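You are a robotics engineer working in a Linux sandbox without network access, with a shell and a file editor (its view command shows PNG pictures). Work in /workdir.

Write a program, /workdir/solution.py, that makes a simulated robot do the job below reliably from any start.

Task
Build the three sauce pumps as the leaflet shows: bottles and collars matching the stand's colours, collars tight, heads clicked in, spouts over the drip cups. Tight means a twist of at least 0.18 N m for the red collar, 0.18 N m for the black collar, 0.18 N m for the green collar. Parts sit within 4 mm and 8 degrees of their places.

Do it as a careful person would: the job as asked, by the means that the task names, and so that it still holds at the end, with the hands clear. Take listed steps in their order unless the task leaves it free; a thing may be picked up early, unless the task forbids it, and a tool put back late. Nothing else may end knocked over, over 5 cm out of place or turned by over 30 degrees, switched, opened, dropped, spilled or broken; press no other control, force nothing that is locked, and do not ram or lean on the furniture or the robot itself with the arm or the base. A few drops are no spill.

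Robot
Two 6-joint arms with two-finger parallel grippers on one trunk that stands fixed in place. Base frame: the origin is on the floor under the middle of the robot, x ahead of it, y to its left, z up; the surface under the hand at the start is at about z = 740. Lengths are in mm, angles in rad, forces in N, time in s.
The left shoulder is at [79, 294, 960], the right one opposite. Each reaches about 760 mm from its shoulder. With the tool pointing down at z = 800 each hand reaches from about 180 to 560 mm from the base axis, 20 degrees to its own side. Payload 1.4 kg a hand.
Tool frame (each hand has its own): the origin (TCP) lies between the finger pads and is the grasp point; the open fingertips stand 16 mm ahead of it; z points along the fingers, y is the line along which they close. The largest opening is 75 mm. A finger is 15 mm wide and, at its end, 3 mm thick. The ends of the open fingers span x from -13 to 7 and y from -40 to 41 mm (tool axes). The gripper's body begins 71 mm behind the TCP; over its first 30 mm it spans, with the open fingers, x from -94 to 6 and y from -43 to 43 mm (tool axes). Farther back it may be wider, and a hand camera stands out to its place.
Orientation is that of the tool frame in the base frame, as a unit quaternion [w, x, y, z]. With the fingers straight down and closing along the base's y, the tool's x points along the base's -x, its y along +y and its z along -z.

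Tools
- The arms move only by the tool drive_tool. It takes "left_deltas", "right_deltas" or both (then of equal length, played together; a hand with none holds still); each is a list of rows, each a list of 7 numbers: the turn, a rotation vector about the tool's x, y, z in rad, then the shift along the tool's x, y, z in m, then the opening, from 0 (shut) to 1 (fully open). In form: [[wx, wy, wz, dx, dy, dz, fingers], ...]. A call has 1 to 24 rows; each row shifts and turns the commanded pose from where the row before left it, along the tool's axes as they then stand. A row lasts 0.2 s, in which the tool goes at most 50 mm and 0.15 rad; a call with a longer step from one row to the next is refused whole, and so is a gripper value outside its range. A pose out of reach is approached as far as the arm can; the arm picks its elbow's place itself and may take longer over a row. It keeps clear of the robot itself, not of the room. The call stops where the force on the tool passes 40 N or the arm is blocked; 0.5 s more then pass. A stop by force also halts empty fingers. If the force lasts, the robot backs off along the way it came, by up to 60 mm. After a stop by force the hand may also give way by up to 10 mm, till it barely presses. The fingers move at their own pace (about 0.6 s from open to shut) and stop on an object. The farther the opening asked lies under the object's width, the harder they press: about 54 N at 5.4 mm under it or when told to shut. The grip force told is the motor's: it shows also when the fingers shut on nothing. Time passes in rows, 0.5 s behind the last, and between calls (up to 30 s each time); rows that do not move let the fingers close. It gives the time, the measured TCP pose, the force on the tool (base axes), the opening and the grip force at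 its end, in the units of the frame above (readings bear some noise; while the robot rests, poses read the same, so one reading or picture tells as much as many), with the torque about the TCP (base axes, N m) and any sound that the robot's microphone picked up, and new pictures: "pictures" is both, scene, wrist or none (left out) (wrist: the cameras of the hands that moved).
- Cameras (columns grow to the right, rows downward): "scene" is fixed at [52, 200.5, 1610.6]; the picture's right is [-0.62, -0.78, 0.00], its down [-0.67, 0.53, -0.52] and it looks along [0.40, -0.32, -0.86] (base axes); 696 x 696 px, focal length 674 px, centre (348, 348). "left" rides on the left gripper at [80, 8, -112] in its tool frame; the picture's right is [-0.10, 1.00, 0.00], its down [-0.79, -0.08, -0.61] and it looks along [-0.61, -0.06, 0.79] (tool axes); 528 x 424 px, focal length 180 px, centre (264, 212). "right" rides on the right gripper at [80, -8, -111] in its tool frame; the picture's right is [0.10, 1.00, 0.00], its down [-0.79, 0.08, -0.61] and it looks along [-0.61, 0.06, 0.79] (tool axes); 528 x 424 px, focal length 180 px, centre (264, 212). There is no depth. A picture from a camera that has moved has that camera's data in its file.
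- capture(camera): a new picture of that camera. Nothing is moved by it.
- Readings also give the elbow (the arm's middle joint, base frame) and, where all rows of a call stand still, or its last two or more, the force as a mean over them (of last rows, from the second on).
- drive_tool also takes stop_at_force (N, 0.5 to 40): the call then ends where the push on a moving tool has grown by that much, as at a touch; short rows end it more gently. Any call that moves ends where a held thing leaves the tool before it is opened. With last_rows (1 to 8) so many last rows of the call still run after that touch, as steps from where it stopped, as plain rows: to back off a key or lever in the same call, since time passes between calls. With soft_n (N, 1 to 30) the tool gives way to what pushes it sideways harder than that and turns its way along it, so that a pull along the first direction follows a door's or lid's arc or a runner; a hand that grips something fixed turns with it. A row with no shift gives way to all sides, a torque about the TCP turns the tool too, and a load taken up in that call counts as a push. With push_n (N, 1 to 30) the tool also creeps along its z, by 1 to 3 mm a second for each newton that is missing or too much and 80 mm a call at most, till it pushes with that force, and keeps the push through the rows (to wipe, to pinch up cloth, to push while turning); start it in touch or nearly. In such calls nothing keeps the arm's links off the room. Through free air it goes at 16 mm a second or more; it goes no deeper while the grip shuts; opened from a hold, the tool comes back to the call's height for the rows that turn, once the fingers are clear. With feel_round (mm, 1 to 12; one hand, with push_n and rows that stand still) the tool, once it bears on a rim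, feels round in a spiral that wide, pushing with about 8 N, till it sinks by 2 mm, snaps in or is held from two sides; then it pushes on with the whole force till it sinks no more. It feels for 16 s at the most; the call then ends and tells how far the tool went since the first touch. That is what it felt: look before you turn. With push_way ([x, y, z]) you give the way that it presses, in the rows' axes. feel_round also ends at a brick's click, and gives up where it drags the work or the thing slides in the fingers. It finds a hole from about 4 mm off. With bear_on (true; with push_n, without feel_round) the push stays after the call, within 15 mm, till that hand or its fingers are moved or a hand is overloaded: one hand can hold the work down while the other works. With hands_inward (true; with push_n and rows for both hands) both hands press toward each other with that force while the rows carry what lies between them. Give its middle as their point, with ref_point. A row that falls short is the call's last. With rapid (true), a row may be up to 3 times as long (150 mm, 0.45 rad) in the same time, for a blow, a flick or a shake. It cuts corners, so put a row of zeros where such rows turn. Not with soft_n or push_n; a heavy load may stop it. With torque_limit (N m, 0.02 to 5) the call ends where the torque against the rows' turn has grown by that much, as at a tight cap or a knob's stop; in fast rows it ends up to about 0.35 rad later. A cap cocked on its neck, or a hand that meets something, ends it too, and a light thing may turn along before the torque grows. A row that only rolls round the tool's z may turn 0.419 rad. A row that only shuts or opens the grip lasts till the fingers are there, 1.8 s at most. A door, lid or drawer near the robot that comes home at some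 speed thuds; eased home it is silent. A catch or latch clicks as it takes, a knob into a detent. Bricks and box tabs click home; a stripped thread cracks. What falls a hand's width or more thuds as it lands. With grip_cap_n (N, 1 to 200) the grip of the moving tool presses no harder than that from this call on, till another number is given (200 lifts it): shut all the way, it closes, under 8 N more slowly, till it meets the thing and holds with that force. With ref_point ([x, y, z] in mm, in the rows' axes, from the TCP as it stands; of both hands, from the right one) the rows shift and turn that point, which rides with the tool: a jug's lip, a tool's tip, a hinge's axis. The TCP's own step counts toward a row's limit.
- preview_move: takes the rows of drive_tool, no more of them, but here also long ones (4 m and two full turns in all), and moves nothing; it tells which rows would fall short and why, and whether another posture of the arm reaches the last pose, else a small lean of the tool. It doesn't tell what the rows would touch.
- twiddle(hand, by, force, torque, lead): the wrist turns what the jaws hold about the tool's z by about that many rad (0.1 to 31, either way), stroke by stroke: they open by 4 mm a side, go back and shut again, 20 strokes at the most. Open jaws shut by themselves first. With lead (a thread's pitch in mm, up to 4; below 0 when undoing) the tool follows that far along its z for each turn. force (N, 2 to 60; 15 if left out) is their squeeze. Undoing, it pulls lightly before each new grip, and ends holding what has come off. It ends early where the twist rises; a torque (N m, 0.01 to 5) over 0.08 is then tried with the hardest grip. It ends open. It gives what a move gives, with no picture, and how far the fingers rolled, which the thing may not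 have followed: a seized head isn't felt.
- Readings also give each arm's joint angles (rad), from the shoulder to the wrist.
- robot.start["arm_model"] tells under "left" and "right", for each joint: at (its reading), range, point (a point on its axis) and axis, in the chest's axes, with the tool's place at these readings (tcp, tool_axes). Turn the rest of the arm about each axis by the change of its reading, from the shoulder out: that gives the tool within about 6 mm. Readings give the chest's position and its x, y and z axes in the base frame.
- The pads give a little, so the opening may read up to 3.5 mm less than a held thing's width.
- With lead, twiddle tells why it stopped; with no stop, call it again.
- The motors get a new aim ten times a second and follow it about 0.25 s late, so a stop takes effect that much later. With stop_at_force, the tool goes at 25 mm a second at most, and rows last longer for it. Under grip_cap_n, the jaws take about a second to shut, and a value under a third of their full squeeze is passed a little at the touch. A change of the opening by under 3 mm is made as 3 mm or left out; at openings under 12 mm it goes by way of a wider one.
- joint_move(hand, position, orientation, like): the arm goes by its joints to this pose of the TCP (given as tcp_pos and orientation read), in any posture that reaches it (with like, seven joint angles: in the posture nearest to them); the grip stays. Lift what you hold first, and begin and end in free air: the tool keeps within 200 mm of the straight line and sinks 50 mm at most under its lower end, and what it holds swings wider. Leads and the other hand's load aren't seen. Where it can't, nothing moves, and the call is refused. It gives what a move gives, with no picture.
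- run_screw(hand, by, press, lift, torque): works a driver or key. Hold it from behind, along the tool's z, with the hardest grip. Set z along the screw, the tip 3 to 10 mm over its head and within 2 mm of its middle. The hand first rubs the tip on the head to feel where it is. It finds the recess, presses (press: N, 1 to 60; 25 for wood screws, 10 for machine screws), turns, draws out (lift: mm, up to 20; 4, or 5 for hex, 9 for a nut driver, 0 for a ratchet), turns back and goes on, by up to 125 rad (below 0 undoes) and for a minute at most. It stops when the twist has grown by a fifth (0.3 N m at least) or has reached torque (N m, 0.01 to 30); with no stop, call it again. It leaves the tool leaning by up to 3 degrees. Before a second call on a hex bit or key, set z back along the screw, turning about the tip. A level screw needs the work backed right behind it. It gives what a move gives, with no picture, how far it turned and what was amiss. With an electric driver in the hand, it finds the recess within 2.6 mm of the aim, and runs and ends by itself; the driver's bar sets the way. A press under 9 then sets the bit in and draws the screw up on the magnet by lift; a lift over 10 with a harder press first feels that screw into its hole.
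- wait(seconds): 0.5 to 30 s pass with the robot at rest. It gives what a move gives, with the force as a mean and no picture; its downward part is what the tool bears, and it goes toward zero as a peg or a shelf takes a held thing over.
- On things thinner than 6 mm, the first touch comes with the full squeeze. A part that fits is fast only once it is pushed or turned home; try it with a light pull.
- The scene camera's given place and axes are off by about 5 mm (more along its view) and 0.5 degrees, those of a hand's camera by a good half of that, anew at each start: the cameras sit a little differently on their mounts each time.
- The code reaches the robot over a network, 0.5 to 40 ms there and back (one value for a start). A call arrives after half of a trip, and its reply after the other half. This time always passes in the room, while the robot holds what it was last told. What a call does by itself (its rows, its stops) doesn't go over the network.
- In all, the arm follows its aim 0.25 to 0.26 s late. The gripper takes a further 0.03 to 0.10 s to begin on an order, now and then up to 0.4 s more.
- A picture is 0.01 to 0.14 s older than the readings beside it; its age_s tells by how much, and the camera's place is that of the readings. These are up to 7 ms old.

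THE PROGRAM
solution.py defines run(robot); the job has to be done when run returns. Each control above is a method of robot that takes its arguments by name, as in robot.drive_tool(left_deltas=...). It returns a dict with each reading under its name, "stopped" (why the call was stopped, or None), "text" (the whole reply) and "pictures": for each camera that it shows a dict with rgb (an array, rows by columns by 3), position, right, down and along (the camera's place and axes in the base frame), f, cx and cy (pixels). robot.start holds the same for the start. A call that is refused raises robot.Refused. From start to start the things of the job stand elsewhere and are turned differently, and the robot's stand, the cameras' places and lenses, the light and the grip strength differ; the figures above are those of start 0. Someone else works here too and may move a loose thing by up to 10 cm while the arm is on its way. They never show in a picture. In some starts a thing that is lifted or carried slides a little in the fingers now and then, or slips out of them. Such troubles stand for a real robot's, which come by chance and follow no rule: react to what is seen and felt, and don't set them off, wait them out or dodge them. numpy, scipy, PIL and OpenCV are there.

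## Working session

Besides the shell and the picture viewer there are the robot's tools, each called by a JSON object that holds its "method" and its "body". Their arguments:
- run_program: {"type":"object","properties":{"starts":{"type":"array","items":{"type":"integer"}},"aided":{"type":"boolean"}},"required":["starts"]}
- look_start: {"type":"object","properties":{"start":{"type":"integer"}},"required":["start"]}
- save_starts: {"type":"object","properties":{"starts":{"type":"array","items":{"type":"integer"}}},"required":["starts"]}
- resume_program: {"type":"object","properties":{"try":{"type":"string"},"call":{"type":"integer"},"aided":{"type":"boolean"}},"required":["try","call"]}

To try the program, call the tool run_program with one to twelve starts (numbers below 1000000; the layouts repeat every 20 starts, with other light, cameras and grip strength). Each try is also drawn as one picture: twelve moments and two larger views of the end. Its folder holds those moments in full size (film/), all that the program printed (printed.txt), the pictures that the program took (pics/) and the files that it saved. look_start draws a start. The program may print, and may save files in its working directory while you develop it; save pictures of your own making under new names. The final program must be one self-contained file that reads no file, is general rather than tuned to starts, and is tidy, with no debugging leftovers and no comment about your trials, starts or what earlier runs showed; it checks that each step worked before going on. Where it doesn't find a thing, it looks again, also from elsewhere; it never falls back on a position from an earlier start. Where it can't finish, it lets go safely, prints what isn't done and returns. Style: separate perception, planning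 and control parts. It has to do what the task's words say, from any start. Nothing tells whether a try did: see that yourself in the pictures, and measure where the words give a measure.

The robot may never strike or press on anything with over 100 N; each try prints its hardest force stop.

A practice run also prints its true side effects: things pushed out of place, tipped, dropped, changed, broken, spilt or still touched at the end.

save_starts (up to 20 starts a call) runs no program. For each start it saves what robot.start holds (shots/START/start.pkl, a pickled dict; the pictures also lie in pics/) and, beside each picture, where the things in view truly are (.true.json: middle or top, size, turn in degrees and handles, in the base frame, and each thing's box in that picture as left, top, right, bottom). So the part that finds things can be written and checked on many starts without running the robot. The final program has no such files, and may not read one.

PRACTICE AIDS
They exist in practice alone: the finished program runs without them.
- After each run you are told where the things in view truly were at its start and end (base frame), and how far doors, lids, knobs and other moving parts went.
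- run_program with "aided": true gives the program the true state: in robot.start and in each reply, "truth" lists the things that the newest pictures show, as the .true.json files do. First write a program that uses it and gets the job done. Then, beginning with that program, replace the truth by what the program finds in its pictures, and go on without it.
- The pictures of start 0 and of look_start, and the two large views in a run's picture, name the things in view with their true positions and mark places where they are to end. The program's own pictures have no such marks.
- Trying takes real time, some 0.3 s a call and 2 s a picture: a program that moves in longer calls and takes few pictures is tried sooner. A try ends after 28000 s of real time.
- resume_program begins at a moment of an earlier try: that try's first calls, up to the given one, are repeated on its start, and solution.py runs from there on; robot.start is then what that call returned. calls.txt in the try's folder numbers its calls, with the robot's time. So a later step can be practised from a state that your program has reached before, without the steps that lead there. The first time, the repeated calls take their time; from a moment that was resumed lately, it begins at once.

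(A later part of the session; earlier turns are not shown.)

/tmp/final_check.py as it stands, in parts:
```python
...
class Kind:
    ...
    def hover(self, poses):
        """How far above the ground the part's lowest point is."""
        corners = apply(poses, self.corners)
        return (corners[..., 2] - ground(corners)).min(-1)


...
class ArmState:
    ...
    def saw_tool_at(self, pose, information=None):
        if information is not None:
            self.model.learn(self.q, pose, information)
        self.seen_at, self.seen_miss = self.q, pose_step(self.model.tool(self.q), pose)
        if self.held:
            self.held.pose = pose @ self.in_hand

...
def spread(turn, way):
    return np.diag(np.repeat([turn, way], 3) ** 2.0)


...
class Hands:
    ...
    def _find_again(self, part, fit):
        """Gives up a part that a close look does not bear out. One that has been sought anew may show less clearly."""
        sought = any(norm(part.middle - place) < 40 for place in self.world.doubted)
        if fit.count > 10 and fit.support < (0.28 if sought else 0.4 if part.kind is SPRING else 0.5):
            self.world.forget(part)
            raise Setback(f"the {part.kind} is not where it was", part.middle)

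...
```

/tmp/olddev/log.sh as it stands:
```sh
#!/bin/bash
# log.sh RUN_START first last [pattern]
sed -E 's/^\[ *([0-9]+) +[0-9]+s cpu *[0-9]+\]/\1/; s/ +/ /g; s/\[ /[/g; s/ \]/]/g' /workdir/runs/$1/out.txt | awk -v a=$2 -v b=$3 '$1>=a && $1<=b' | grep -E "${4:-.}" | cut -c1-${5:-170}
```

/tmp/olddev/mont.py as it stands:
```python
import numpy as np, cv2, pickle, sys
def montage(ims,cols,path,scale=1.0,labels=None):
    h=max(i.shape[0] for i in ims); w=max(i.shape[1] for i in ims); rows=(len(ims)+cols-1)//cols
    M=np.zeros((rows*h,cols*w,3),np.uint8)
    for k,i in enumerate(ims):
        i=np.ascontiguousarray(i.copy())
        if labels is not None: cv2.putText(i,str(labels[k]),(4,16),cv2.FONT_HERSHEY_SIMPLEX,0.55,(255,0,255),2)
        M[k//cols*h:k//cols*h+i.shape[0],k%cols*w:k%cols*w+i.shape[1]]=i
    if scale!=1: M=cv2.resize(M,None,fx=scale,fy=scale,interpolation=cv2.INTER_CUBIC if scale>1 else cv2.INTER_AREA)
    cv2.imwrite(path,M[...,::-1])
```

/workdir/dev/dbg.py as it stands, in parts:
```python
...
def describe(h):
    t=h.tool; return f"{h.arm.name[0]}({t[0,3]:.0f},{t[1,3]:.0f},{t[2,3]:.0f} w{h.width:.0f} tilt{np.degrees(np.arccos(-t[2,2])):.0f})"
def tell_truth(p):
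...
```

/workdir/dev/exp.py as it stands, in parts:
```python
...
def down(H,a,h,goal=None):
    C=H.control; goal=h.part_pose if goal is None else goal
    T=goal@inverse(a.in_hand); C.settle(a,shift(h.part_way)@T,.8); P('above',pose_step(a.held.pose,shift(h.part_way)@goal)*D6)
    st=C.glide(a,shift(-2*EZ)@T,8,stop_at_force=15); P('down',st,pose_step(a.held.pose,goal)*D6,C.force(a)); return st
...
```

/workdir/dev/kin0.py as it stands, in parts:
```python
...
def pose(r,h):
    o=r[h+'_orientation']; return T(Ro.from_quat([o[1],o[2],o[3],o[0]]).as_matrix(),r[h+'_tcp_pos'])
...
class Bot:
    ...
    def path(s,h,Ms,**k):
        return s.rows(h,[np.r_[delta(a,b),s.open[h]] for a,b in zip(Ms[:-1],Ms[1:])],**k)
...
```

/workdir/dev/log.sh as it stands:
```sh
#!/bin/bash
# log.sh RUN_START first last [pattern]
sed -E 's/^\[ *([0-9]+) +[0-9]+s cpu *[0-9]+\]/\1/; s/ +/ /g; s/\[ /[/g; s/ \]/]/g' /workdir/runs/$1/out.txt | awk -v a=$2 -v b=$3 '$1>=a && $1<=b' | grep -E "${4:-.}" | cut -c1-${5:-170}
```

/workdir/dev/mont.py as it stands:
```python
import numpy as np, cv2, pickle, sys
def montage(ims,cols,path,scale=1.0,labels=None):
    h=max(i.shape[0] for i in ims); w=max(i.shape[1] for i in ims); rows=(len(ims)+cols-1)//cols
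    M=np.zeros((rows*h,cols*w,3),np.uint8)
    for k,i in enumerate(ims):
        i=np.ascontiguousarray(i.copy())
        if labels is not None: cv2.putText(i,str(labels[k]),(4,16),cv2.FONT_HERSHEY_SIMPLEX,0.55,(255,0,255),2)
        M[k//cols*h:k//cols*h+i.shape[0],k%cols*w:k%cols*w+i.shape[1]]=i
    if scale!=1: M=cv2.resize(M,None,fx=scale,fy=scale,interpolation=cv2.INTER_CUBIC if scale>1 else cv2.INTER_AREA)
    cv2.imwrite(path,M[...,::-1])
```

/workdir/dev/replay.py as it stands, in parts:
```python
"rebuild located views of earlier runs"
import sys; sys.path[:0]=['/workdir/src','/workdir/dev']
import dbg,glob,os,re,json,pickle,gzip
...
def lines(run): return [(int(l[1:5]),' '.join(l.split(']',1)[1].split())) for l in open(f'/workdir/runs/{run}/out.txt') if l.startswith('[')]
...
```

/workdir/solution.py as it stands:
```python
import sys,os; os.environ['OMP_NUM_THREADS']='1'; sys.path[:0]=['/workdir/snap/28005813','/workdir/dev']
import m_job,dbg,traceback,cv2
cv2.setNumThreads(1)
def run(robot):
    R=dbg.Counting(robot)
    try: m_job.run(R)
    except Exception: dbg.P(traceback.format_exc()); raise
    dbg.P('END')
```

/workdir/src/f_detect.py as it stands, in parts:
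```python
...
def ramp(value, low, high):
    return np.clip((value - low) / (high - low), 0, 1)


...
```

View /workdir/pics/m.png

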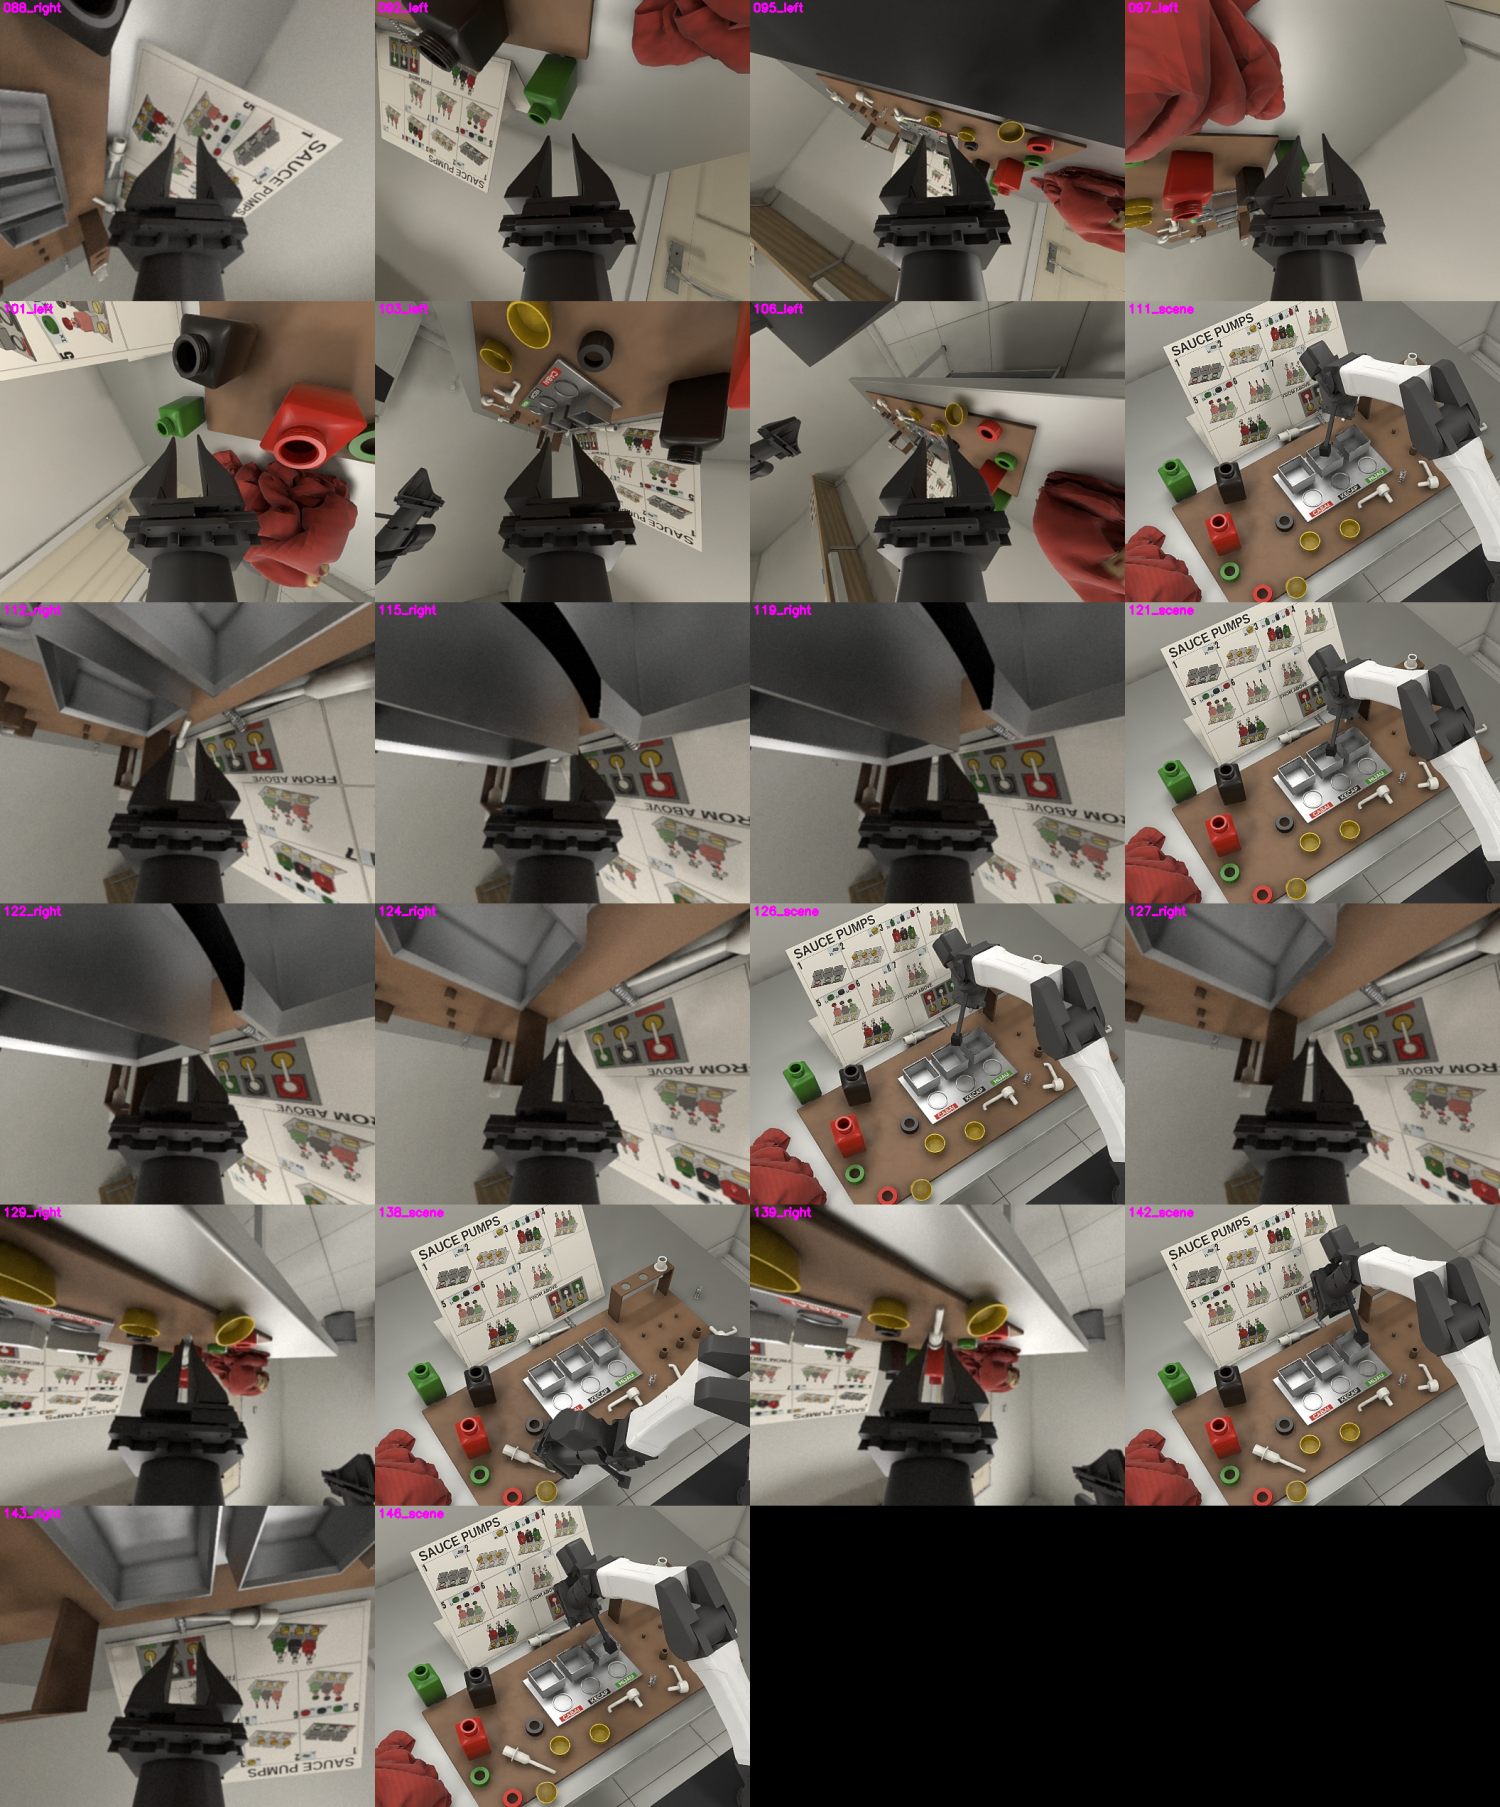

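```bash
cd /workdir; dev/log.sh 045_start88 146 260 'PLAN|SETBACK|tow|BOARD|TASK|found|truth|SEARCH|struck' 170; echo; dev/log.sh 045_start88 900 1070 'PLAN|SETBACK|towed|TASK|found|truth|SEARCH|struck|refit' 170;  echo; dev/log.sh 045_start88 1270 1330 'PLAN|SETBACK|towed|TASK|found|truth|SEARCH|struck|refit' 170
```

```text
146 truth | true-est [0.78 0.16 1.64] tilt 90 (est 96) yaw 91.0 age 0
146 PLAN take spring [177.22 -74.16 -4.64] 1000.0
146 SETBACK no way for the spring None
146 PLAN take drip cup [-164.68 230.55 8.57] 0.2 r(-171,230,19 w45 tilt13) r(-126,-257,22 w45 tilt30)
150 truth | true-est [-0.92 0.41 1.32] tilt 30 (est 31) yaw -86.0 age 0
158 PLAN leave drip cup [-165.99 230.64 50.64] 0.16 r(-125,-257,21 w44 tilt30)
178 tow [-110. 0. 0.] [-0.2 0.19 1.97]
180 tow [-110. 0. 0.] [10.3 -1.9 1.2]
182 tow [-110. 0. 0.] [6.8 5.8 0.1]
184 BOARD MOVED [0. 0. -1.24 -8.22 -2.79 -0.] 0.18 0.83
184 tow [-96.28 -0.22 0.] [12.9 -1.4 -0.3]
186 BOARD MOVED [0. 0. -0.88 -6.17 -1.16 -0.] 0.24 0.83
186 tow [-86.2 -1.01 0.] [12.6 -1. -0.3]
188 BOARD MOVED [0. 0. -1.08 -7.56 -1.23 -0.] 0.22 0.83
188 tow [-73.8 -1.97 0.] [12.8 -1.4 0.6]
190 BOARD MOVED [0. 0. -1.33 -8.82 -2.85 -0.] 0.16 0.82
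190 tow [-59.06 -1.48 0.] [7.2 2.6 0.4]
192 BOARD MOVED [0. -0. -1.14 -8.05 -0.71 -0.] 0.23 0.83
192 tow [-45.88 -2.53 0.] [13. -1.8 -2.2]
194 BOARD MOVED [0. -0. -1.05 -6.95 -1.34 -0.] 0.23 0.82
194 tow [-34.23 -2.58 0.] [12.2 -0.4 -2.3]
196 BOARD MOVED [0. -0. -1.35 -8.89 -2.26 -0.] 0.17 0.82
196 tow [-19.33 -1.78 0.] [10.8 -0.3 -4.1]
198 BOARD MOVED [0. -0. -0.94 -6.26 -1.55 -0.] 0.23 0.82
198 tow [-8.87 -1.05 0.] [8.2 1.4 -2.8]
200 BOARD MOVED [0. -0. -0.4 -2.58 -0.55 -0.] 0.48 0.83
200 tow [-4.5 -0.83 0.] [10. -0.4 -4.4]
202 BOARD MOVED [0. -0. -0.33 -2.1 -0.68 -0.] 0.54 0.84
202 tow [-0.92 -0.39 0.] [10.5 -0.1 -4.1]
208 towed [-0. 0. 9.75 63.74 21.26 -0.]
208 PLAN take spring [250.96 -21.82 -4.64] 15.28 r(250,-22,8 w14 tilt35)
212 truth | true-est [-74.41 -52.77 0.54] tilt 90 (est 91) yaw 91.0 age 0
212 SETBACK out of reach None
213 TASK drip cup green place
213 PLAN take drip cup [-124.73 60.21 9.73] 0.31 r(-126,61,22 w45 tilt10) r(-13,-80,29 w45 tilt10)
217 truth | true-est [-0.14 -0.32 -0.28] tilt 0 (est 0) yaw -90.0 age 35
226 PLAN leave drip cup [-123.71 61.24 53.95] 0.24 r(-12,-80,28 w44 tilt10)
239 TASK drip cup red place
239 PLAN take drip cup [-122.88 -253.18 9.9] 0.16 r(-123,-253,22 w45 tilt20) r(-11,80,30 w45 tilt20)
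243 SETBACK the drip cup is not where it was [-122.88 -253.18 9.9]
258 found drip cup [-68.81 -269.12 10.3] up 1.0 [22.29 7.08] | true-est [-110.19 5.12 -0.3] tilt 0 (est 0) yaw 161.0 age 0
258 SEARCHED [-122.88 -253.18 9.9] missing
258 TASK drip cup red place
258 PLAN take drip cup [-99.95 149.11 9.81] 0.16 r(-100,149,22 w45 tilt20) r(-11,80,30 w45 tilt20)

902 refit spring [-0.01 0.04 -0. 0.21 -0.21 -0.23] 34 0.7
908 PLAN leave spring [-85.34 -124.26 61.44] 1.47 r(56,78,160 w14 tilt20)
926 TASK spring black place
926 PLAN take spring [193.91 -371.66 7.64] 11.15 r(188,-374,26 w14 tilt55)
931 refit spring [-0.12 0.03 0. 0.81 1.39 0.15] 40 0.37
931 SETBACK the spring is not where it was [194.72 -370.27 7.79]
951 refit head [-7.5 -0.59 1.2 1.5 -0.86 3.45] 231 0.05
951 struck out head [58.36 -360.59 6.47]
951 found spring [193.67 -372.2 7.89] up 1.0 [11.25 3.24] | true-est [-132.67 -36.8 0.11] tilt 0 (est 0) yaw 138.0 age 4
951 SEARCHED [194.72 -370.27 7.79] missing head
951 TASK spring black place
951 PLAN take spring [193.67 -372.2 7.89] 8.65 r(186,-376,24 w14 tilt50) r(50,4,161 w14 tilt50)
958 refit spring [-0.01 0. -0.01 -0.98 0.99 -0.26] 42 0.34
958 truth | true-est [-131.69 -37.8 0.37] tilt 0 (est 0) yaw 138.0 age 0
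964 refit spring [-0.03 -0. -0. 1.62 -0.19 -0.36] 37 0.42
972 PLAN leave spring [192.8 -369.34 49.22] 2.94 r(49,3,161 w14 tilt50)
991 TASK spring green place
991 SETBACK no spring can be taken [252.41 -21.23 -3.54]
1005 refit spring [0.25 -0.97 2.72 -0.05 -1. -0.06] 147 0.45
1005 SEARCHED [252.41 -21.23 -3.54] missing head
1005 TASK spring green place
1005 PLAN take spring [252.36 -22.23 -3.6] 1000.0
1005 SETBACK no way for the spring None
1005 TASK spring green place
1005 PLAN take spring [252.36 -22.23 -3.6] 16.68 r(251,-23,9 w14 tilt36)
1009 refit spring [0.95 -4.13 0.39 1.1 -0.18 -0.6] 69 0.47
1009 truth | true-est [-75.46 -51.59 1.2] tilt 90 (est 86) yaw 92.0 age 0
1009 PLAN take spring [253.46 -22.41 -4.2] 18.14 r(253,-23,8 w14 tilt35)
1013 refit spring [-0.95 4.1 -0.58 0.75 0.67 1.26] 104 0.36
1013 SETBACK the spring is not where it was [254.21 -21.74 -2.95]
1029 found spring [252.09 -23.93 -4.04] up 0.0 [15.29 4.06] | true-est [-74.09 -50.07 1.04] tilt 90 (est 90) yaw 92.0 age 0
1029 SEARCHED [254.21 -21.74 -2.95] missing head
1029 TASK spring green place
1029 PLAN take spring [252.09 -23.93 -4.04] 17.53 r(251,-26,8 w14 tilt37)
1033 refit spring [0.08 -0.34 -0.63 2. 1.41 -0.9] 61 0.51
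1033 truth | true-est [-76.09 -51.48 1.94] tilt 90 (est 90) yaw 92.0 age 0
1033 PLAN take spring [254.09 -22.52 -4.94] 20.25 r(253,-25,7 w14 tilt38)
1037 refit spring [0.5 -2.11 -1.23 0.11 -0.52 -0.83] 98 0.37
1037 truth | true-est [-76.21 -50.96 2.78] tilt 90 (est 87) yaw 92.0 age 0
1040 refit spring [-0.44 2.47 -1.45 -1.63 -0.18 2.26] 33 0.29
1046 PLAN leave spring [247.51 -28.79 14.92] 15.19 r(-97,320,17 w14 tilt37) l(-84,322,19 w14 tiltnan) l(48,-71,147 w14 tilt90)
1057 refit spring [-0. 0.04 -0.4 0.69 0.07 0.01] 35 0.7
1057 PLAN take spring [-95.03 321.81 6.74] 4.43 l(-82,324,19 w14 tilt0) l(48,-71,147 w14 tilt90)
1062 refit spring [0.02 -0.03 -0.04 0.13 -1.64 -0.22] 36 0.66
1062 truth | true-est [-12.1 1.84 0.48] tilt 90 (est 90) yaw 89.0 age 0
1065 refit spring [-0.28 1.92 0.98 0.87 0.19 -1.74] 38 0.62

1289 found head [-58.32 -371.64 5.75] up -0.02 [18.76 6.49] | true-est [86.32 369.64 141.25] tilt 0 (est 91) yaw -92.0 age 0
1289 SEARCHED None missing
1289 PLAN take head [-58.32 -371.64 5.75] 3.45 r(-86,-349,25 w28 tilt21) r(52,-92,168 w28 tilt75)
1293 refit head [104.78 35.16 4.23 -14.54 42.65 -14.45] 69 0.68
1293 truth | true-est [100.86 326.99 155.7] tilt 0 (est 92) yaw -92.0 age 0
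1293 PLAN take head [-72.86 -328.99 -8.7] 1000.0
1293 SETBACK no way for the head None
1294 TASK head green place
1294 SETBACK no head can be taken [-72.86 -328.99 -8.7]
1309 found head [-58.68 -371.98 6.41] up -0.0 [20.16 6.49] | true-est [-1.32 -3.02 -1.41] tilt 90 (est 90) yaw -72.0 age 0
1309 SEARCHED [-72.86 -328.99 -8.7] missing
1309 TASK head green place
1309 PLAN take head [-58.68 -371.98 6.41] 3.43 r(-86,-349,26 w28 tilt20) r(52,-92,168 w28 tilt75)
1313 refit head [1.83 -1.02 0.99 -0.07 0.7 -0.99] 104 0.61
1313 truth | true-est [-1.25 -3.72 -0.42] tilt 90 (est 92) yaw -72.0 age 1
1316 refit head [-0.49 1.55 -0.03 0.85 -0.86 -0.46] 55 0.52
1322 PLAN leave head [-59.37 -370.3 47.34] 2.72 r(50,-91,167 w28 tilt75)
```

```bash
cd /workdir; cat /tmp/det.out; cat > /tmp/t3.py <<'E'
import sys,glob,re; sys.path[:0]=['/workdir/dev']
from replay import *
for d in sorted(glob.glob('/workdir/runs/04[45]_start*')):
    run=d.split('/')[-1]; L=[l.split() for c,l in lines(run) if l.startswith(('look','NOT LOC'))]
    out=run
    for a,name in (('l','left'),('r','right')):
        s=[float(l[l.index(a)+2]) for l in L if a in l[:3]]
        F=sorted(glob.glob(d+f'/pics/*_{name}.png'))[1:12]; lev=[];sharp=[];noise=[]
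        for f in F:
            g=cv2.imread(f).astype(np.float32).mean(-1); lev.append(np.percentile(g,85))
            def mag(s): 
                b=cv2.GaussianBlur(g,(0,0),s); return np.hypot(*np.gradient(b))
            m1,m2=mag(0.6),mag(2.0); k=(m2>np.percentile(m2,97))&(m1>=cv2.dilate(m1,np.ones((3,3)))*0.9)
            r=np.median(m1[k]/m2[k]); sharp.append(np.sqrt(max((4-0.36*r*r)/(r*r-1),0)))
            noise.append(np.median(np.abs(g-cv2.blur(g,(3,3))))*1.48)
        out+=f' | {a} sup {np.median(s):.2f} p10 {np.percentile(s,10):.2f} level {np.median(lev):.0f} blur {np.median(sharp):.2f} noise {np.median(noise):.2f}'
    print(out)
E
python /tmp/t3.py
```

```text
044_start60 | l sup 0.62 p10 0.49 level 176 blur 0.53 noise 1.32 | r sup 0.61 p10 0.48 level 157 blur 0.71 noise 1.53
044_start61 | l sup 0.64 p10 0.52 level 174 blur 0.56 noise 1.04 | r sup 0.67 p10 0.53 level 148 blur 0.67 noise 0.66
044_start65 | l sup 0.53 p10 0.33 level 158 blur 0.67 noise 1.04 | r sup 0.65 p10 0.51 level 171 blur 0.84 noise 0.88
044_start67 | l sup 0.59 p10 0.49 level 174 blur 0.52 noise 0.88 | r sup 0.62 p10 0.50 level 144 blur 0.69 noise 2.08
044_start68 | l sup 0.67 p10 0.56 level 164 blur 0.61 noise 1.04 | r sup 0.62 p10 0.50 level 155 blur 0.59 noise 1.21
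044_start69 | l sup 0.63 p10 0.52 level 162 blur 0.62 noise 1.64 | r sup 0.68 p10 0.55 level 163 blur 0.48 noise 1.04
044_start71 | l sup 0.69 p10 0.61 level 201 blur 0.53 noise 0.99 | r sup 0.64 p10 0.54 level 171 blur 0.93 noise 1.26
044_start72 | l sup 0.71 p10 0.61 level 199 blur 0.42 noise 0.82 | r sup 0.71 p10 0.61 level 194 blur 0.41 noise 1.75
044_start76 | l sup 0.60 p10 0.56 level 156 blur 0.55 noise 0.77 | r sup 0.66 p10 0.53 level 150 blur 0.48 noise 0.99
044_start77 | l sup 0.58 p10 0.46 level 174 blur 0.90 noise 0.88 | r sup 0.69 p10 0.59 level 167 blur 0.41 noise 0.77
044_start78 | l sup 0.61 p10 0.55 level 181 blur 0.65 noise 0.82 | r sup 0.66 p10 0.54 level 143 blur 0.60 noise 1.15
044_start79 | l sup 0.57 p10 0.51 level 195 blur 0.74 noise 1.95 | r sup 0.69 p10 0.58 level 185 blur 0.62 noise 1.43
045_start80 | l sup 0.65 p10 0.55 level 192 blur 0.61 noise 0.82 | r sup 0.66 p10 0.55 level 180 blur 0.48 noise 0.99
045_start82 | l sup 0.66 p10 0.56 level 156 blur 0.39 noise 1.92 | r sup 0.71 p10 0.61 level 190 blur 0.64 noise 2.25
045_start83 | l sup 0.67 p10 0.56 level 182 blur 0.75 noise 1.86 | r sup 0.68 p10 0.59 level 193 blur 0.68 noise 1.10
045_start84 | l sup 0.62 p10 0.52 level 202 blur 0.72 noise 0.71 | r sup 0.66 p10 0.56 level 183 blur 0.67 noise 1.15
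045_start86 | l sup 0.50 p10 0.43 level 159 blur 1.00 noise 1.86 | r sup 0.61 p10 0.49 level 153 blur 0.77 noise 0.77
045_start88 | l sup 0.66 p10 0.57 level 165 blur 0.59 noise 0.82 | r sup 0.54 p10 0.42 level 159 blur 1.02 noise 1.81
045_start90 | l sup 0.64 p10 0.54 level 191 blur 0.70 noise 2.19 | r sup 0.70 p10 0.59 level 170 blur 0.47 noise 1.15
045_start92 | l sup 0.62 p10 0.55 level 162 blur 0.59 noise 2.25 | r sup 0.66 p10 0.54 level 163 blur 0.55 noise 1.64
045_start93 | l sup 0.58 p10 0.55 level 192 blur 0.67 noise 2.03 | r sup 0.71 p10 0.62 level 176 blur 0.60 noise 1.04
045_start94 | l sup 0.64 p10 0.58 level 193 blur 0.67 noise 1.32 | r sup 0.68 p10 0.58 level 158 blur 0.58 noise 0.77
045_start95 | l sup 0.66 p10 0.60 level 204 blur 0.80 noise 0.93 | r sup 0.72 p10 0.62 level 186 blur 0.56 noise 1.70
045_start97 | l sup 0.68 p10 0.63 level 206 blur 0.48 noise 1.32 | r sup 0.72 p10 0.63 level 158 blur 0.39 noise 1.48
```

```bash
cd /workdir; dev/log.sh 045_start92 868 935 . 170 | grep -v look; echo; dev/log.sh 045_start93 125 185 'PLAN|SETBACK|TASK|found|truth|SEARCH|struck|refit|sits|ENTER|miss' 190; echo;  dev/log.sh 045_start95 55 110 'PLAN|SETBACK|TASK|truth|SEARCH|struck|refit|sits|ENTER|miss|in hand|slip' 190
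```

```text
868 steer [-0.68 -1.62 0.69] 94 0.55
868 head [-1.76 0.14 -0.79 -0.24 -0.26 1.09] heading 104.94 58 0.6 | true-est [-20.91 51.96 -0.58] tilt 3 (est 0) yaw -91.0 age 46
870 shut 26.6 28.0 41.0
871 steer [0.54 0.61 0.22] 89 0.61
871 head [-0.93 -0.67 3.78 0.31 -0.15 1.12] heading 108.71 47 0.58 | true-est [-21.28 51.85 -0.58] tilt 3 (est 0) yaw -91.0 age 49
871 spout [71.29 71.29]
873 steer [-0.23 0.44 0.15] 95 0.54
873 head [-0.01 -0.99 -0.14 0.2 0.31 1.27] heading 179.86 44 0.68 | true-est [-0.11 79.42 -0.58] tilt 3 (est 0) yaw -91.0 age 51
873 spout [0.14 0.14]
874 push 17 True 5.77 [-1.81 -0.87 15.53]
875 relaxed 3.7 [-8. -2.5 5.28]
880 track tube [-0.29 -0.06 -0.24] 149 0.6
880 head [-0.88 0.92 -0.25 -0.49 -0.36 0.16] heading 179.61 115 0.75 | true-est [0.18 79.41 -0.15] tilt 3 (est 0) yaw -91.0 age 58
880 TASK head green place
880 PLAN take head [-145.74 -214.36 4.64] 7.26 r(-181,-203,15 w28 tilt24) r(53,-91,168 w28 tilt75)
884 refit head [0.66 -1.41 0.27 0.14 -0.41 0.46] 130 0.72
884 truth | true-est [0.6 -0.23 -0.1] tilt 92 (est 95) yaw -140.0 age 0
884 room 2.3 1.91
887 refit head [-0.81 0.97 0.64 1.68 -0.03 -0.98] 53 0.78
887 at grip [-0.58 1.24 0.61 0.4 0.17 -2.14] [-4.6 3.7 13.8]
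890 shut 32.6 28.0 40.1
890 SETBACK the fingers have missed the head [-177.92 -206.88 15.83]
906 pump red 18 0.78
906 pump black 65 0.65
906 pump green 115 0.67
906 mouth green []
906 found head [-144.94 -215.57 4.73] up -0.06 [18.43 7.43] | true-est [0.94 -0.43 0.27] tilt 92 (est 93) yaw -138.0 age 0
906 SEARCHED [-177.92 -206.88 15.83] missing
906 TASK head green place
906 PLAN take head [-144.94 -215.57 4.73] 9.53 r(-181,-205,15 w28 tilt24) r(53,-91,168 w28 tilt75)
910 refit head [0.02 -0.91 0.27 0.58 -0.43 -0.28] 128 0.74
910 truth | true-est [0.36 0. 0.55] tilt 92 (est 94) yaw -138.0 age 0
910 room 2.13 1.1
913 refit head [-0.26 0.1 -0.04 1.59 0.34 -0.89] 58 0.77
913 at grip [0.47 0.61 -0.17 0.31 0.63 -2.64] [-14. 4.5 28.9]
913 SETBACK the way to the head is blocked [-142.77 -215.66 3.56]
927 refit head [-0.21 1.24 0.31 -2.11 -0.12 0.82] 365 0.75
927 pump red 64 0.73
927 pump black 79 0.6
927 pump green 103 0.69
927 mouth green [135.8]
927 SEARCHED [-142.77 -215.66 3.56] missing
927 TASK head green place
927 PLAN take head [-144.88 -215.79 4.38] 10.21 r(-176,-204,26 w18 tilt3) r(-114,223,37 w18 tilt9) r(-122,225,25 w28 tilt26) r(54,-91,168 w28 tilt75)
931 refit head [-0.26 0.71 0.21 0.22 0.22 -0.24] 136 0.81
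931 truth | true-est [0.66 -0.43 0.86] tilt 92 (est 92) yaw -138.0 age 0
931 room 6.0 6.0
934 refit head [-0.36 1.71 0.15 -0.27 0.67 0.93] 85 0.73
934 at grip [-0.13 1.78 0.11 -1.09 0.75 1.44] [-0.3 -0.3 2.2]

129 refit drip cup [-0.6 -0.24 -0.34 0.17 0.36 -1.55] 81 0.75
129 truth | true-est [-0.37 0.55 1.61] tilt 28 (est 29) yaw 71.0 age 0
132 refit drip cup [-0.01 1.3 -0.04 -0.44 -0.43 0.93] 45 0.65
138 PLAN leave drip cup [-167.27 347.35 49.97] 0.15 r(-13,-80,33 w43 tilt10)
140 PLAN leave drip cup [-7.67 -79.25 41.01] 0.61 r(-12,-77,38 w43 tilt8)
144 miss [0.85 0.8 0.64] [-0.27 -0.11]
146 miss [-0.59 0.07 -0.54] [0.2 0.14]
149 ENTERED 8.13 of 3.0 from [-0.5 0.32 4.46] | true-est [-0.88 2.12 20.63] tilt 17 (est 1) yaw 66.0 age 3
155 sits? drip cup [0.35 0.08 0.] 107.74 79 0.64 free 0.78 [-6.89 -0.05 0.03 0.04 -2.68 1.4] | true-est [0.65 -1.08 2.5] tilt 7 (est 0) yaw 67.0 age 0
159 sits? drip cup [1.62 -0.08 0.] 107.88 87 0.32 free 0.62 [-7.11 -1.36 -0. -0.34 -2.54 2.14] | true-est [-0.62 -0.92 2.5] tilt 7 (est 0) yaw 67.0 age 0
159 SETBACK the drip cup does not sit right [-9.96 -81.38 19.56]
172 refit drip cup [0.03 0.55 -0.07 -0.41 -0.43 -0.13] 201 0.78
172 refit head [0.05 0.08 -0.12 -0.07 0.05 -0.39] 291 0.84
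172 refit head [-0.74 0.52 0.26 -0.25 -0.19 -0.01] 296 0.67
172 refit spring [0.06 -0. 0.01 0.12 -0.29 0.02] 185 0.75
172 refit spring [-0.06 0.05 -0.01 -0.12 0.02 0.34] 163 0.71
172 SEARCHED [-9.96 -81.38 19.56] missing
172 TASK drip cup green place
172 PLAN take drip cup [-10.37 -81.82 19.43] 0.4 r(-12,-80,35 w45 tilt7) r(-113,46,26 w45 tilt0)
177 refit drip cup [0.12 -0.08 0.01 -0.15 0.5 -0.38] 84 0.75
177 truth | true-est [0.52 0.32 0.95] tilt 7 (est 7) yaw 67.0 age 0
180 refit drip cup [-0.73 0.52 -0.07 0.58 -0.01 -0.65] 45 0.69
185 PLAN leave drip cup [-11.8 -81.7 61.02] 0.11 r(-113,46,26 w44 tilt0)

59 SURVEY leaflet [217.27 13.42 -9.43] missing
59 TASK drip cup green place
59 PLAN take drip cup [-182.46 16.14 -0.65] 0.41 r(-182,16,12 w45 tilt20) r(-11,-80,30 w45 tilt20)
63 refit drip cup [0.18 0.09 0. -0.13 0.09 0.14] 69 0.84
63 truth | true-est [-0.41 -0.24 0.51] tilt 0 (est 0) yaw -129.0 age 0
66 refit drip cup [-0.02 0.03 0. 0.07 -0.4 0.15] 35 0.94
70 in hand drip cup [0.08 0.22 0.03 -0.65 -0.05 -0.46]
72 slip? 22 0.63 27 0.87 2.73
72 PLAN leave drip cup [-182.82 17.55 43.99] 0.33 r(-11,-80,29 w44 tilt20)
74 slip? 22 0.58 25 0.85 2.79
76 miss [0.61 -1.53 -1.37] [0.48 -0.01]
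78 miss [-0.22 0.62 -2.15] [0.11 0.07]
79 ENTERED 1.61 of 3.0 from [0.27 0.6 2.85] | true-est [-3.74 4.1 4.12] tilt 2 (est 1) yaw -11.0 age 1
85 sits? drip cup [0.41 0.08 0.] 119.8 76 0.67 free 0.78 [4.37 4.64 -0. -1.37 1.28 1.51] | true-est [-0.41 0.92 2.5] tilt 7 (est 0) yaw -12.0 age 0
89 sits? drip cup [0.25 0.01 0.] 119.7 81 0.56 free 0.68 [5.26 4.32 -0. -1.04 1.66 1.88] | true-est [-0.25 0.99 2.5] tilt 7 (est 0) yaw -12.0 age 0
89 SETBACK the drip cup does not sit right [-11.04 -79.25 19.31]
102 refit drip cup [0.05 0.3 0.02 -0.19 -0.2 -0.13] 213 0.66
102 refit tube [0.02 -0.04 -0.1 -0.08 -0.24 -0.28] 336 0.79
102 refit head [-0.01 -0.14 0.25 -0.1 -0.35 -0.3] 279 0.79
102 refit head [0.03 0.04 -0.2 0.04 -0.19 0.08] 349 0.85
102 refit spring [0.16 -0.26 -0.07 0.06 -0.07 -0.1] 184 0.67
102 SEARCHED [-11.04 -79.25 19.31] missing
102 TASK drip cup green place
102 PLAN take drip cup [-11.22 -79.44 19.17] 0.35 r(-12,-80,35 w45 tilt6) r(-122,-282,26 w45 tilt10)
106 refit drip cup [0.95 0.61 -0.02 -0.28 0.5 0.38] 79 0.63
106 truth | true-est [0.5 -0.06 0.45] tilt 7 (est 8) yaw -12.0 age 0
109 refit drip cup [0.5 2.66 0.25 1.13 -0.11 -1.07] 46 0.57
```

```bash
cd /workdir; sed -n '/^class ArmState/,$p' src/c_kinematics.py; cat src/j_control.py; cat /tmp/det.out
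```

```text
class ArmState:
    """What is known of one arm: its readings, its calibration, its camera's mount and what it holds."""

    def __init__(self, name, base_pose):
        self.name, self.side = name, 1 if name == "left" else -1
        self.chain = Chain(self.side)
        self.model = Calibration(self.chain, base_pose)
        self.q, self.opening = np.zeros(6), MAX_OPENING
        self.mount = np.eye(4)
        self.held, self.site, self.in_hand, self.held_width = None, np.zeros(3), np.eye(4), 0.0
        self.seen_at, self.seen_miss = np.zeros(6), np.zeros(6)

    def miss(self, q):
        """What the calibration missed at the last located picture; that holds for readings near it."""
        return self.seen_miss * np.exp(-0.5 * (norm(q - self.seen_at) / 0.6) ** 2)

    @property
    def tool(self):
        modelled = self.model.tool(self.q)
        return step_pose(modelled, self.miss(self.q), modelled[:3, 3])

    @property
    def root(self):
        return self.model.links(np.zeros(6))[0] - SHOULDER_SET * EX

    def readings_for(self, pose):
        """The joint readings at which the tool truly has this pose."""
        return self.model.solve(step_pose(pose, -self.miss(self.model.solve(pose)[0]), pose[:3, 3]))[0]

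    def saw_tool_at(self, pose, information=None):
        if information is not None:
            self.model.learn(self.q, pose, information)
        self.seen_at, self.seen_miss = self.q, pose_step(self.model.tool(self.q), pose)
        if self.held:
            self.held.pose = pose @ self.in_hand

    def link_bodies(self):
        joints = self.model.links(self.q)
        return [Body(shape, frame(axes_from(b - a, across(b - a)), a))
                for shape, a, b in zip(LINK_SHAPES, joints, joints[1:])]

    def bodies(self):
        return GRIPPER.bodies(self.tool, self.opening) + self.link_bodies()
from i_plans import *

# ======================================================================================================================
# Control
# ======================================================================================================================

LIGHT_PUSH, SINK_PER_ROW = 3.0, 1.9


class Setback(Exception):
    """A step did not come off; the job looks again, about the place if one is given, and tries anew."""

    def __init__(self, reason, place=None):
        super().__init__(reason)
        self.place = place


def reading_pose(reply, name):
    w, x, y, z = reply[f"{name}_orientation"]
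    return frame(Rotation.from_quat([x, y, z, w]).as_matrix(), reply[f"{name}_tcp_pos"])


class Controller:
    """Drives the arms to poses on the board and keeps the world's record of them up to date."""

    def __init__(self, robot, world):
        self.robot, self.world = robot, world
        self.fingers = {arm: min(1.0, robot.start[f"{arm.name}_opening"] / MAX_OPENING) for arm in world.arms}
        self.reply = self._note(robot.start)
        for arm in world.arms:
            arm.mount = inverse(reading_pose(robot.start, arm.name)) @ picture_pose(robot.start["pictures"][arm.name])

    def _note(self, reply):
        for arm in self.world.arms:
            arm.q = arm.chain.sharpen(np.delete(reply[f"{arm.name}_joint angles"], 2), reply[f"{arm.name}_tcp_pos"])
            arm.opening = reply[f"{arm.name}_opening"]
            if arm.held:
                arm.held.pose = arm.tool @ arm.in_hand
        return reply

    def picture(self, camera):
        return self.robot.capture(camera=camera)["pictures"][camera]

    def force(self, arm):
        return np.array(self.reply.get(f"{arm.name}_mean force") or self.reply[f"{arm.name}_wrist_force"])

    def twist(self, arm):
        return self.reply[f"{arm.name}_wrist_torque"][2]

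    def _listen(self, arm):
        """A head that the hand works on snaps as it goes home, and pops as it comes out again."""
        sounds = re.findall(r"snap|click|pop", self.reply["text"].partition("heard")[2])
        heads = [part for part in self.world.parts if part.kind is HEAD and part.station]
        if sounds and heads:
            min(heads, key=lambda head: norm(head.pose[:3, 3] - arm.tool[:3, 3])).fast = sounds[-1] != "pop"

    @staticmethod
    def check_reach(arm, steps):
        """Refuses rows that would stretch the arm out, since it cannot be steered there."""
        poses = itertools.accumulate(frame(rot(steps[:, :3]), steps[:, 3:]), np.matmul, initial=arm.chain.forward(arm.q))
        bend = arm.chain.inverse(np.array(list(poses)))[0][:, 2] - ELBOW_SET
        if bend.min() < min(bend[0] - 0.02, LEAST_BEND - 0.06):
            raise Setback("out of reach")

    def drive(self, arm, steps, **options):
        """Plays rows of turn and shift, in rad and mm."""
        self.check_reach(arm, np.asarray(steps))
        rows = [[*map(float, step[:3]), *map(float, step[3:] / 1000), self.fingers[arm]] for step in np.asarray(steps)]
        for first in range(0, len(rows), 24):
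            try:
                reply = self.robot.drive_tool(**{f"{arm.name}_deltas": rows[first:first + 24]}, **options)
            except self.robot.Refused as refusal:
                raise Setback(str(refusal)) from refusal
            self.reply = self._note(reply)
            self._listen(arm)
            self._check_hold(arm)
            if reply["stopped"]:
                raise Setback(reply["stopped"], arm.tool[:3, 3])
            if "would meet" in reply["text"]:
                raise Setback("the robot is in its own way")

    def _check_hold(self, arm):
        part = arm.held
        if part and arm.opening < 2.5:
            self.world.parts.remove(part)
            arm.held = None
            raise Setback(f"the {part.kind} has left the hand", part.middle)
        if part and arm.opening < arm.held_width - 4:
            arm.held_width = arm.opening
            raise Setback(f"the {part.kind} has shifted in the hand")

    def rest(self, arm, rows=2, **options):
        self.drive(arm, np.zeros((rows, 6)), **options)

    def set_fingers(self, arm, width, **options):
        self.fingers[arm] = float(np.clip(width / MAX_OPENING, 0, 1))
        self.rest(arm, 1, **options)

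    def shut(self, arm, force):
        self.set_fingers(arm, 0, grip_cap_n=force)
        self.rest(arm)

    def release(self, arm, width):
        arm.held = None
        self.set_fingers(arm, width)
        self.rest(arm)

    @staticmethod
    def steps_along(arm, postures, pace, gentle=True):
        """Rows that lead through closely spaced postures at a pace in mm a row, starting and ending gently."""
        poses = arm.chain.forward(postures)
        small = pose_step(poses[:-1], poses[1:])
        length = np.r_[0, np.cumsum(np.maximum(norm(small[:, 3:]), min(pace, 40) / 0.12 * norm(small[:, :3])))] + 1e-9
        marks = [0.0]
        while marks[-1] < length[-1]:
            room = min(marks[-1], length[-1] - marks[-1])
            marks.append(marks[-1] + (min(pace, 8 + 0.7 * room) if gentle else pace))
        marks = np.array(marks) * length[-1] / marks[-1]
        poses = arm.chain.forward(np.stack([np.interp(marks, length, column) for column in postures.T], -1))
        local = inverse(poses[:-1]) @ poses[1:]
        return np.c_[rotvec(local[:, :3, :3]), local[:, :3, 3]]

    def follow(self, arm, path, pace):
        """Goes through free air along straight ways between postures."""
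        fine = np.vstack([np.linspace(a, b, 40) for a, b in zip([arm.q, *path[1:]], path[1:])])
        self.drive(arm, self.steps_along(arm, fine, pace))
        if joint_way(arm.q, path[-1]) > 14:
            self.drive(arm, self.steps_along(arm, np.linspace(arm.q, path[-1], 10), pace))

    def go(self, arm, posture):
        """Takes the arm to a posture by a free way, with the other arm out of it."""
        if posture is not HOME:
            self.park(self.world.other(arm))
        legs = plan_path(Space.of(self.world, arm), posture)
        if not legs:
            raise Setback("no free way")
        for path, pace in legs:
            self.follow(arm, path, pace)

    def park(self, arm):
        if joint_way(arm.q, HOME) > 60:
            self.go(arm, HOME)

    def glide(self, arm, goal, pace=15.0, **options):
        """Moves the tool straight to a pose."""
        if arm.model.solve(goal)[1] < -0.03:
            raise Setback("out of reach")
        start, end = arm.chain.forward(np.array([arm.q, arm.readings_for(goal)]))
        postures = arm.chain.inverse(blend(start, end, np.linspace(0, 1, 12)))[0]
        self.drive(arm, self.steps_along(arm, postures, pace, pace > 8), **options)

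    def settle(self, arm, goal, tolerance=1.0, tries=3):
        """Glides to a pose in free air, and on till the readings agree with it."""
        for _ in range(tries):
            way, turn = gap_between(arm.tool, goal)
            if way < tolerance and turn < tolerance * 0.6 * DEG:
                return
            self.glide(arm, goal)

    @staticmethod
    def downward(arm, force):
        """The options of a call that pushes straight down."""
        return {"push_n": force, "push_way": [float(v) for v in -arm.tool[2, :3]]}

    def press(self, arm, force, rows):
        self.rest(arm, rows, **self.downward(arm, force))

    def sink(self, arm, distance):
        """Lowers the tool with a light push till it has gone that far or is held up; gives how far it went."""
        start, gone = arm.tool[2, 3], 0.0
        while gone < distance - 1.5:
            rows = int(np.clip((distance - gone) / SINK_PER_ROW + 0.5, 2, 12))
            self.press(arm, LIGHT_PUSH, rows)
            before, gone = gone, start - arm.tool[2, 3]
            P('  sink', rows, gone - before, self.force(arm))  #dbg
            if gone - before < 0.4 * SINK_PER_ROW * rows:
                break
        return gone

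    def swing(self, arm, centre, angle, rise=0.0):
        """Turns the tool about the vertical through a point, and lets it rise or sink meanwhile."""
        shares = np.linspace(0, 1, int(abs(angle) / 0.1) + 3)[1:]
        poses = [shift(t * rise * EZ) @ turned(arm.tool, rot(t * angle * EZ), centre) for t in shares]
        self.drive(arm, self.steps_along(arm, np.array([arm.q, *map(arm.readings_for, poses)]), 40, False))
 3 MISSING spring; rejected spring [ 179. -246.    8.] 1.07 0.27; spring [-216.  302.    8.] 0.68 0.21; spring [-215.  329.   -3.] 0.49 0.22
 3 tube          [ 159. -310.   12.] tilt   82 | err   3.9 tilt  78 of 3 | merit 1.25 sup 0.49 n 362
```

```bash
cd /workdir; dev/e <<'E'
sub('c_kinematics','''    """What is known of one arm: its readings, its calibration, its camera's mount and what it holds."""
''','''    """What is known of one arm: its readings, its calibration, its camera's mount and what it holds.

    clarity is the support that its camera's views have lately given to things whose places are sure.
    """
''')
sub('c_kinematics','''        self.mount = np.eye(4)
''','''        self.mount, self.clarity = np.eye(4), 0.65
''')
sub('e_world','''        arm.saw_tool_at(view.pose @ tool_in_camera, fit.information / 4 + np.linalg.inv(spread(0.1, 100)))
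''','''        arm.saw_tool_at(view.pose @ tool_in_camera, fit.information / 4 + np.linalg.inv(spread(0.1, 100)))
        arm.clarity += 0.15 * (fit.support - arm.clarity)
''')
sub('l_skills','''    def _find_again(self, part, fit):''','''    def _find_again(self, arm, part, fit):''')
sub('l_skills','''fit.support < (0.28 if sought else 0.4 if part.kind is SPRING else 0.5):''','''fit.support < arm.clarity * (0.43 if sought else 0.6 if part.kind is SPRING else 0.75):''')
sub('l_skills','self._find_again(part, ','self._find_again(arm, part, ',0)
sub('f_detect','''    """The support of a fit. A part that is made to stand needs much more of it to be taken as upside down."""
    return fit.support - 0.25 * (kind.stands and fit.pose[2, 2] < -0.5)''','''    """The support of a fit, less much if the part is sunk in the ground, or is made to stand and is upside down."""
    return fit.support - 0.25 * (kind.stands and fit.pose[2, 2] < -0.5) - 0.4 * ramp(-kind.hover(fit.pose), 3, 10)''')
E
sleep 200; cat /tmp/det.out
```

```text
 3 MISSING spring; rejected spring [ 179. -246.    8.] 1.07 0.27; spring [-216.  302.    8.] 0.68 0.21; spring [-215.  329.   -3.] 0.49 0.22
 3 tube          [ 159. -310.   12.] tilt   82 | err   3.9 tilt  78 of 3 | merit 1.25 sup 0.49 n 362
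 7 spring        [222. 119.  -3.] tilt   90 | err 254.6 tilt   0 of 3 | merit 1.38 sup 0.42 n 115
 8 drip cup      [-166.  230.    6.] tilt   16 | err   2.5 tilt  32 of 3 | merit 1.51 sup 0.49 n 263

real	4m43.351s
user	8m43.236s
sys	0m14.327s
```

```bash
cd /workdir; sed -i 's/np.degrees(np.arccos(-t\[2,2\]))/np.degrees(np.arccos(np.clip(-t[2,2],-1,1)))/' dev/dbg.py; python dev/mk.py dev
```

```text
(no output)
```

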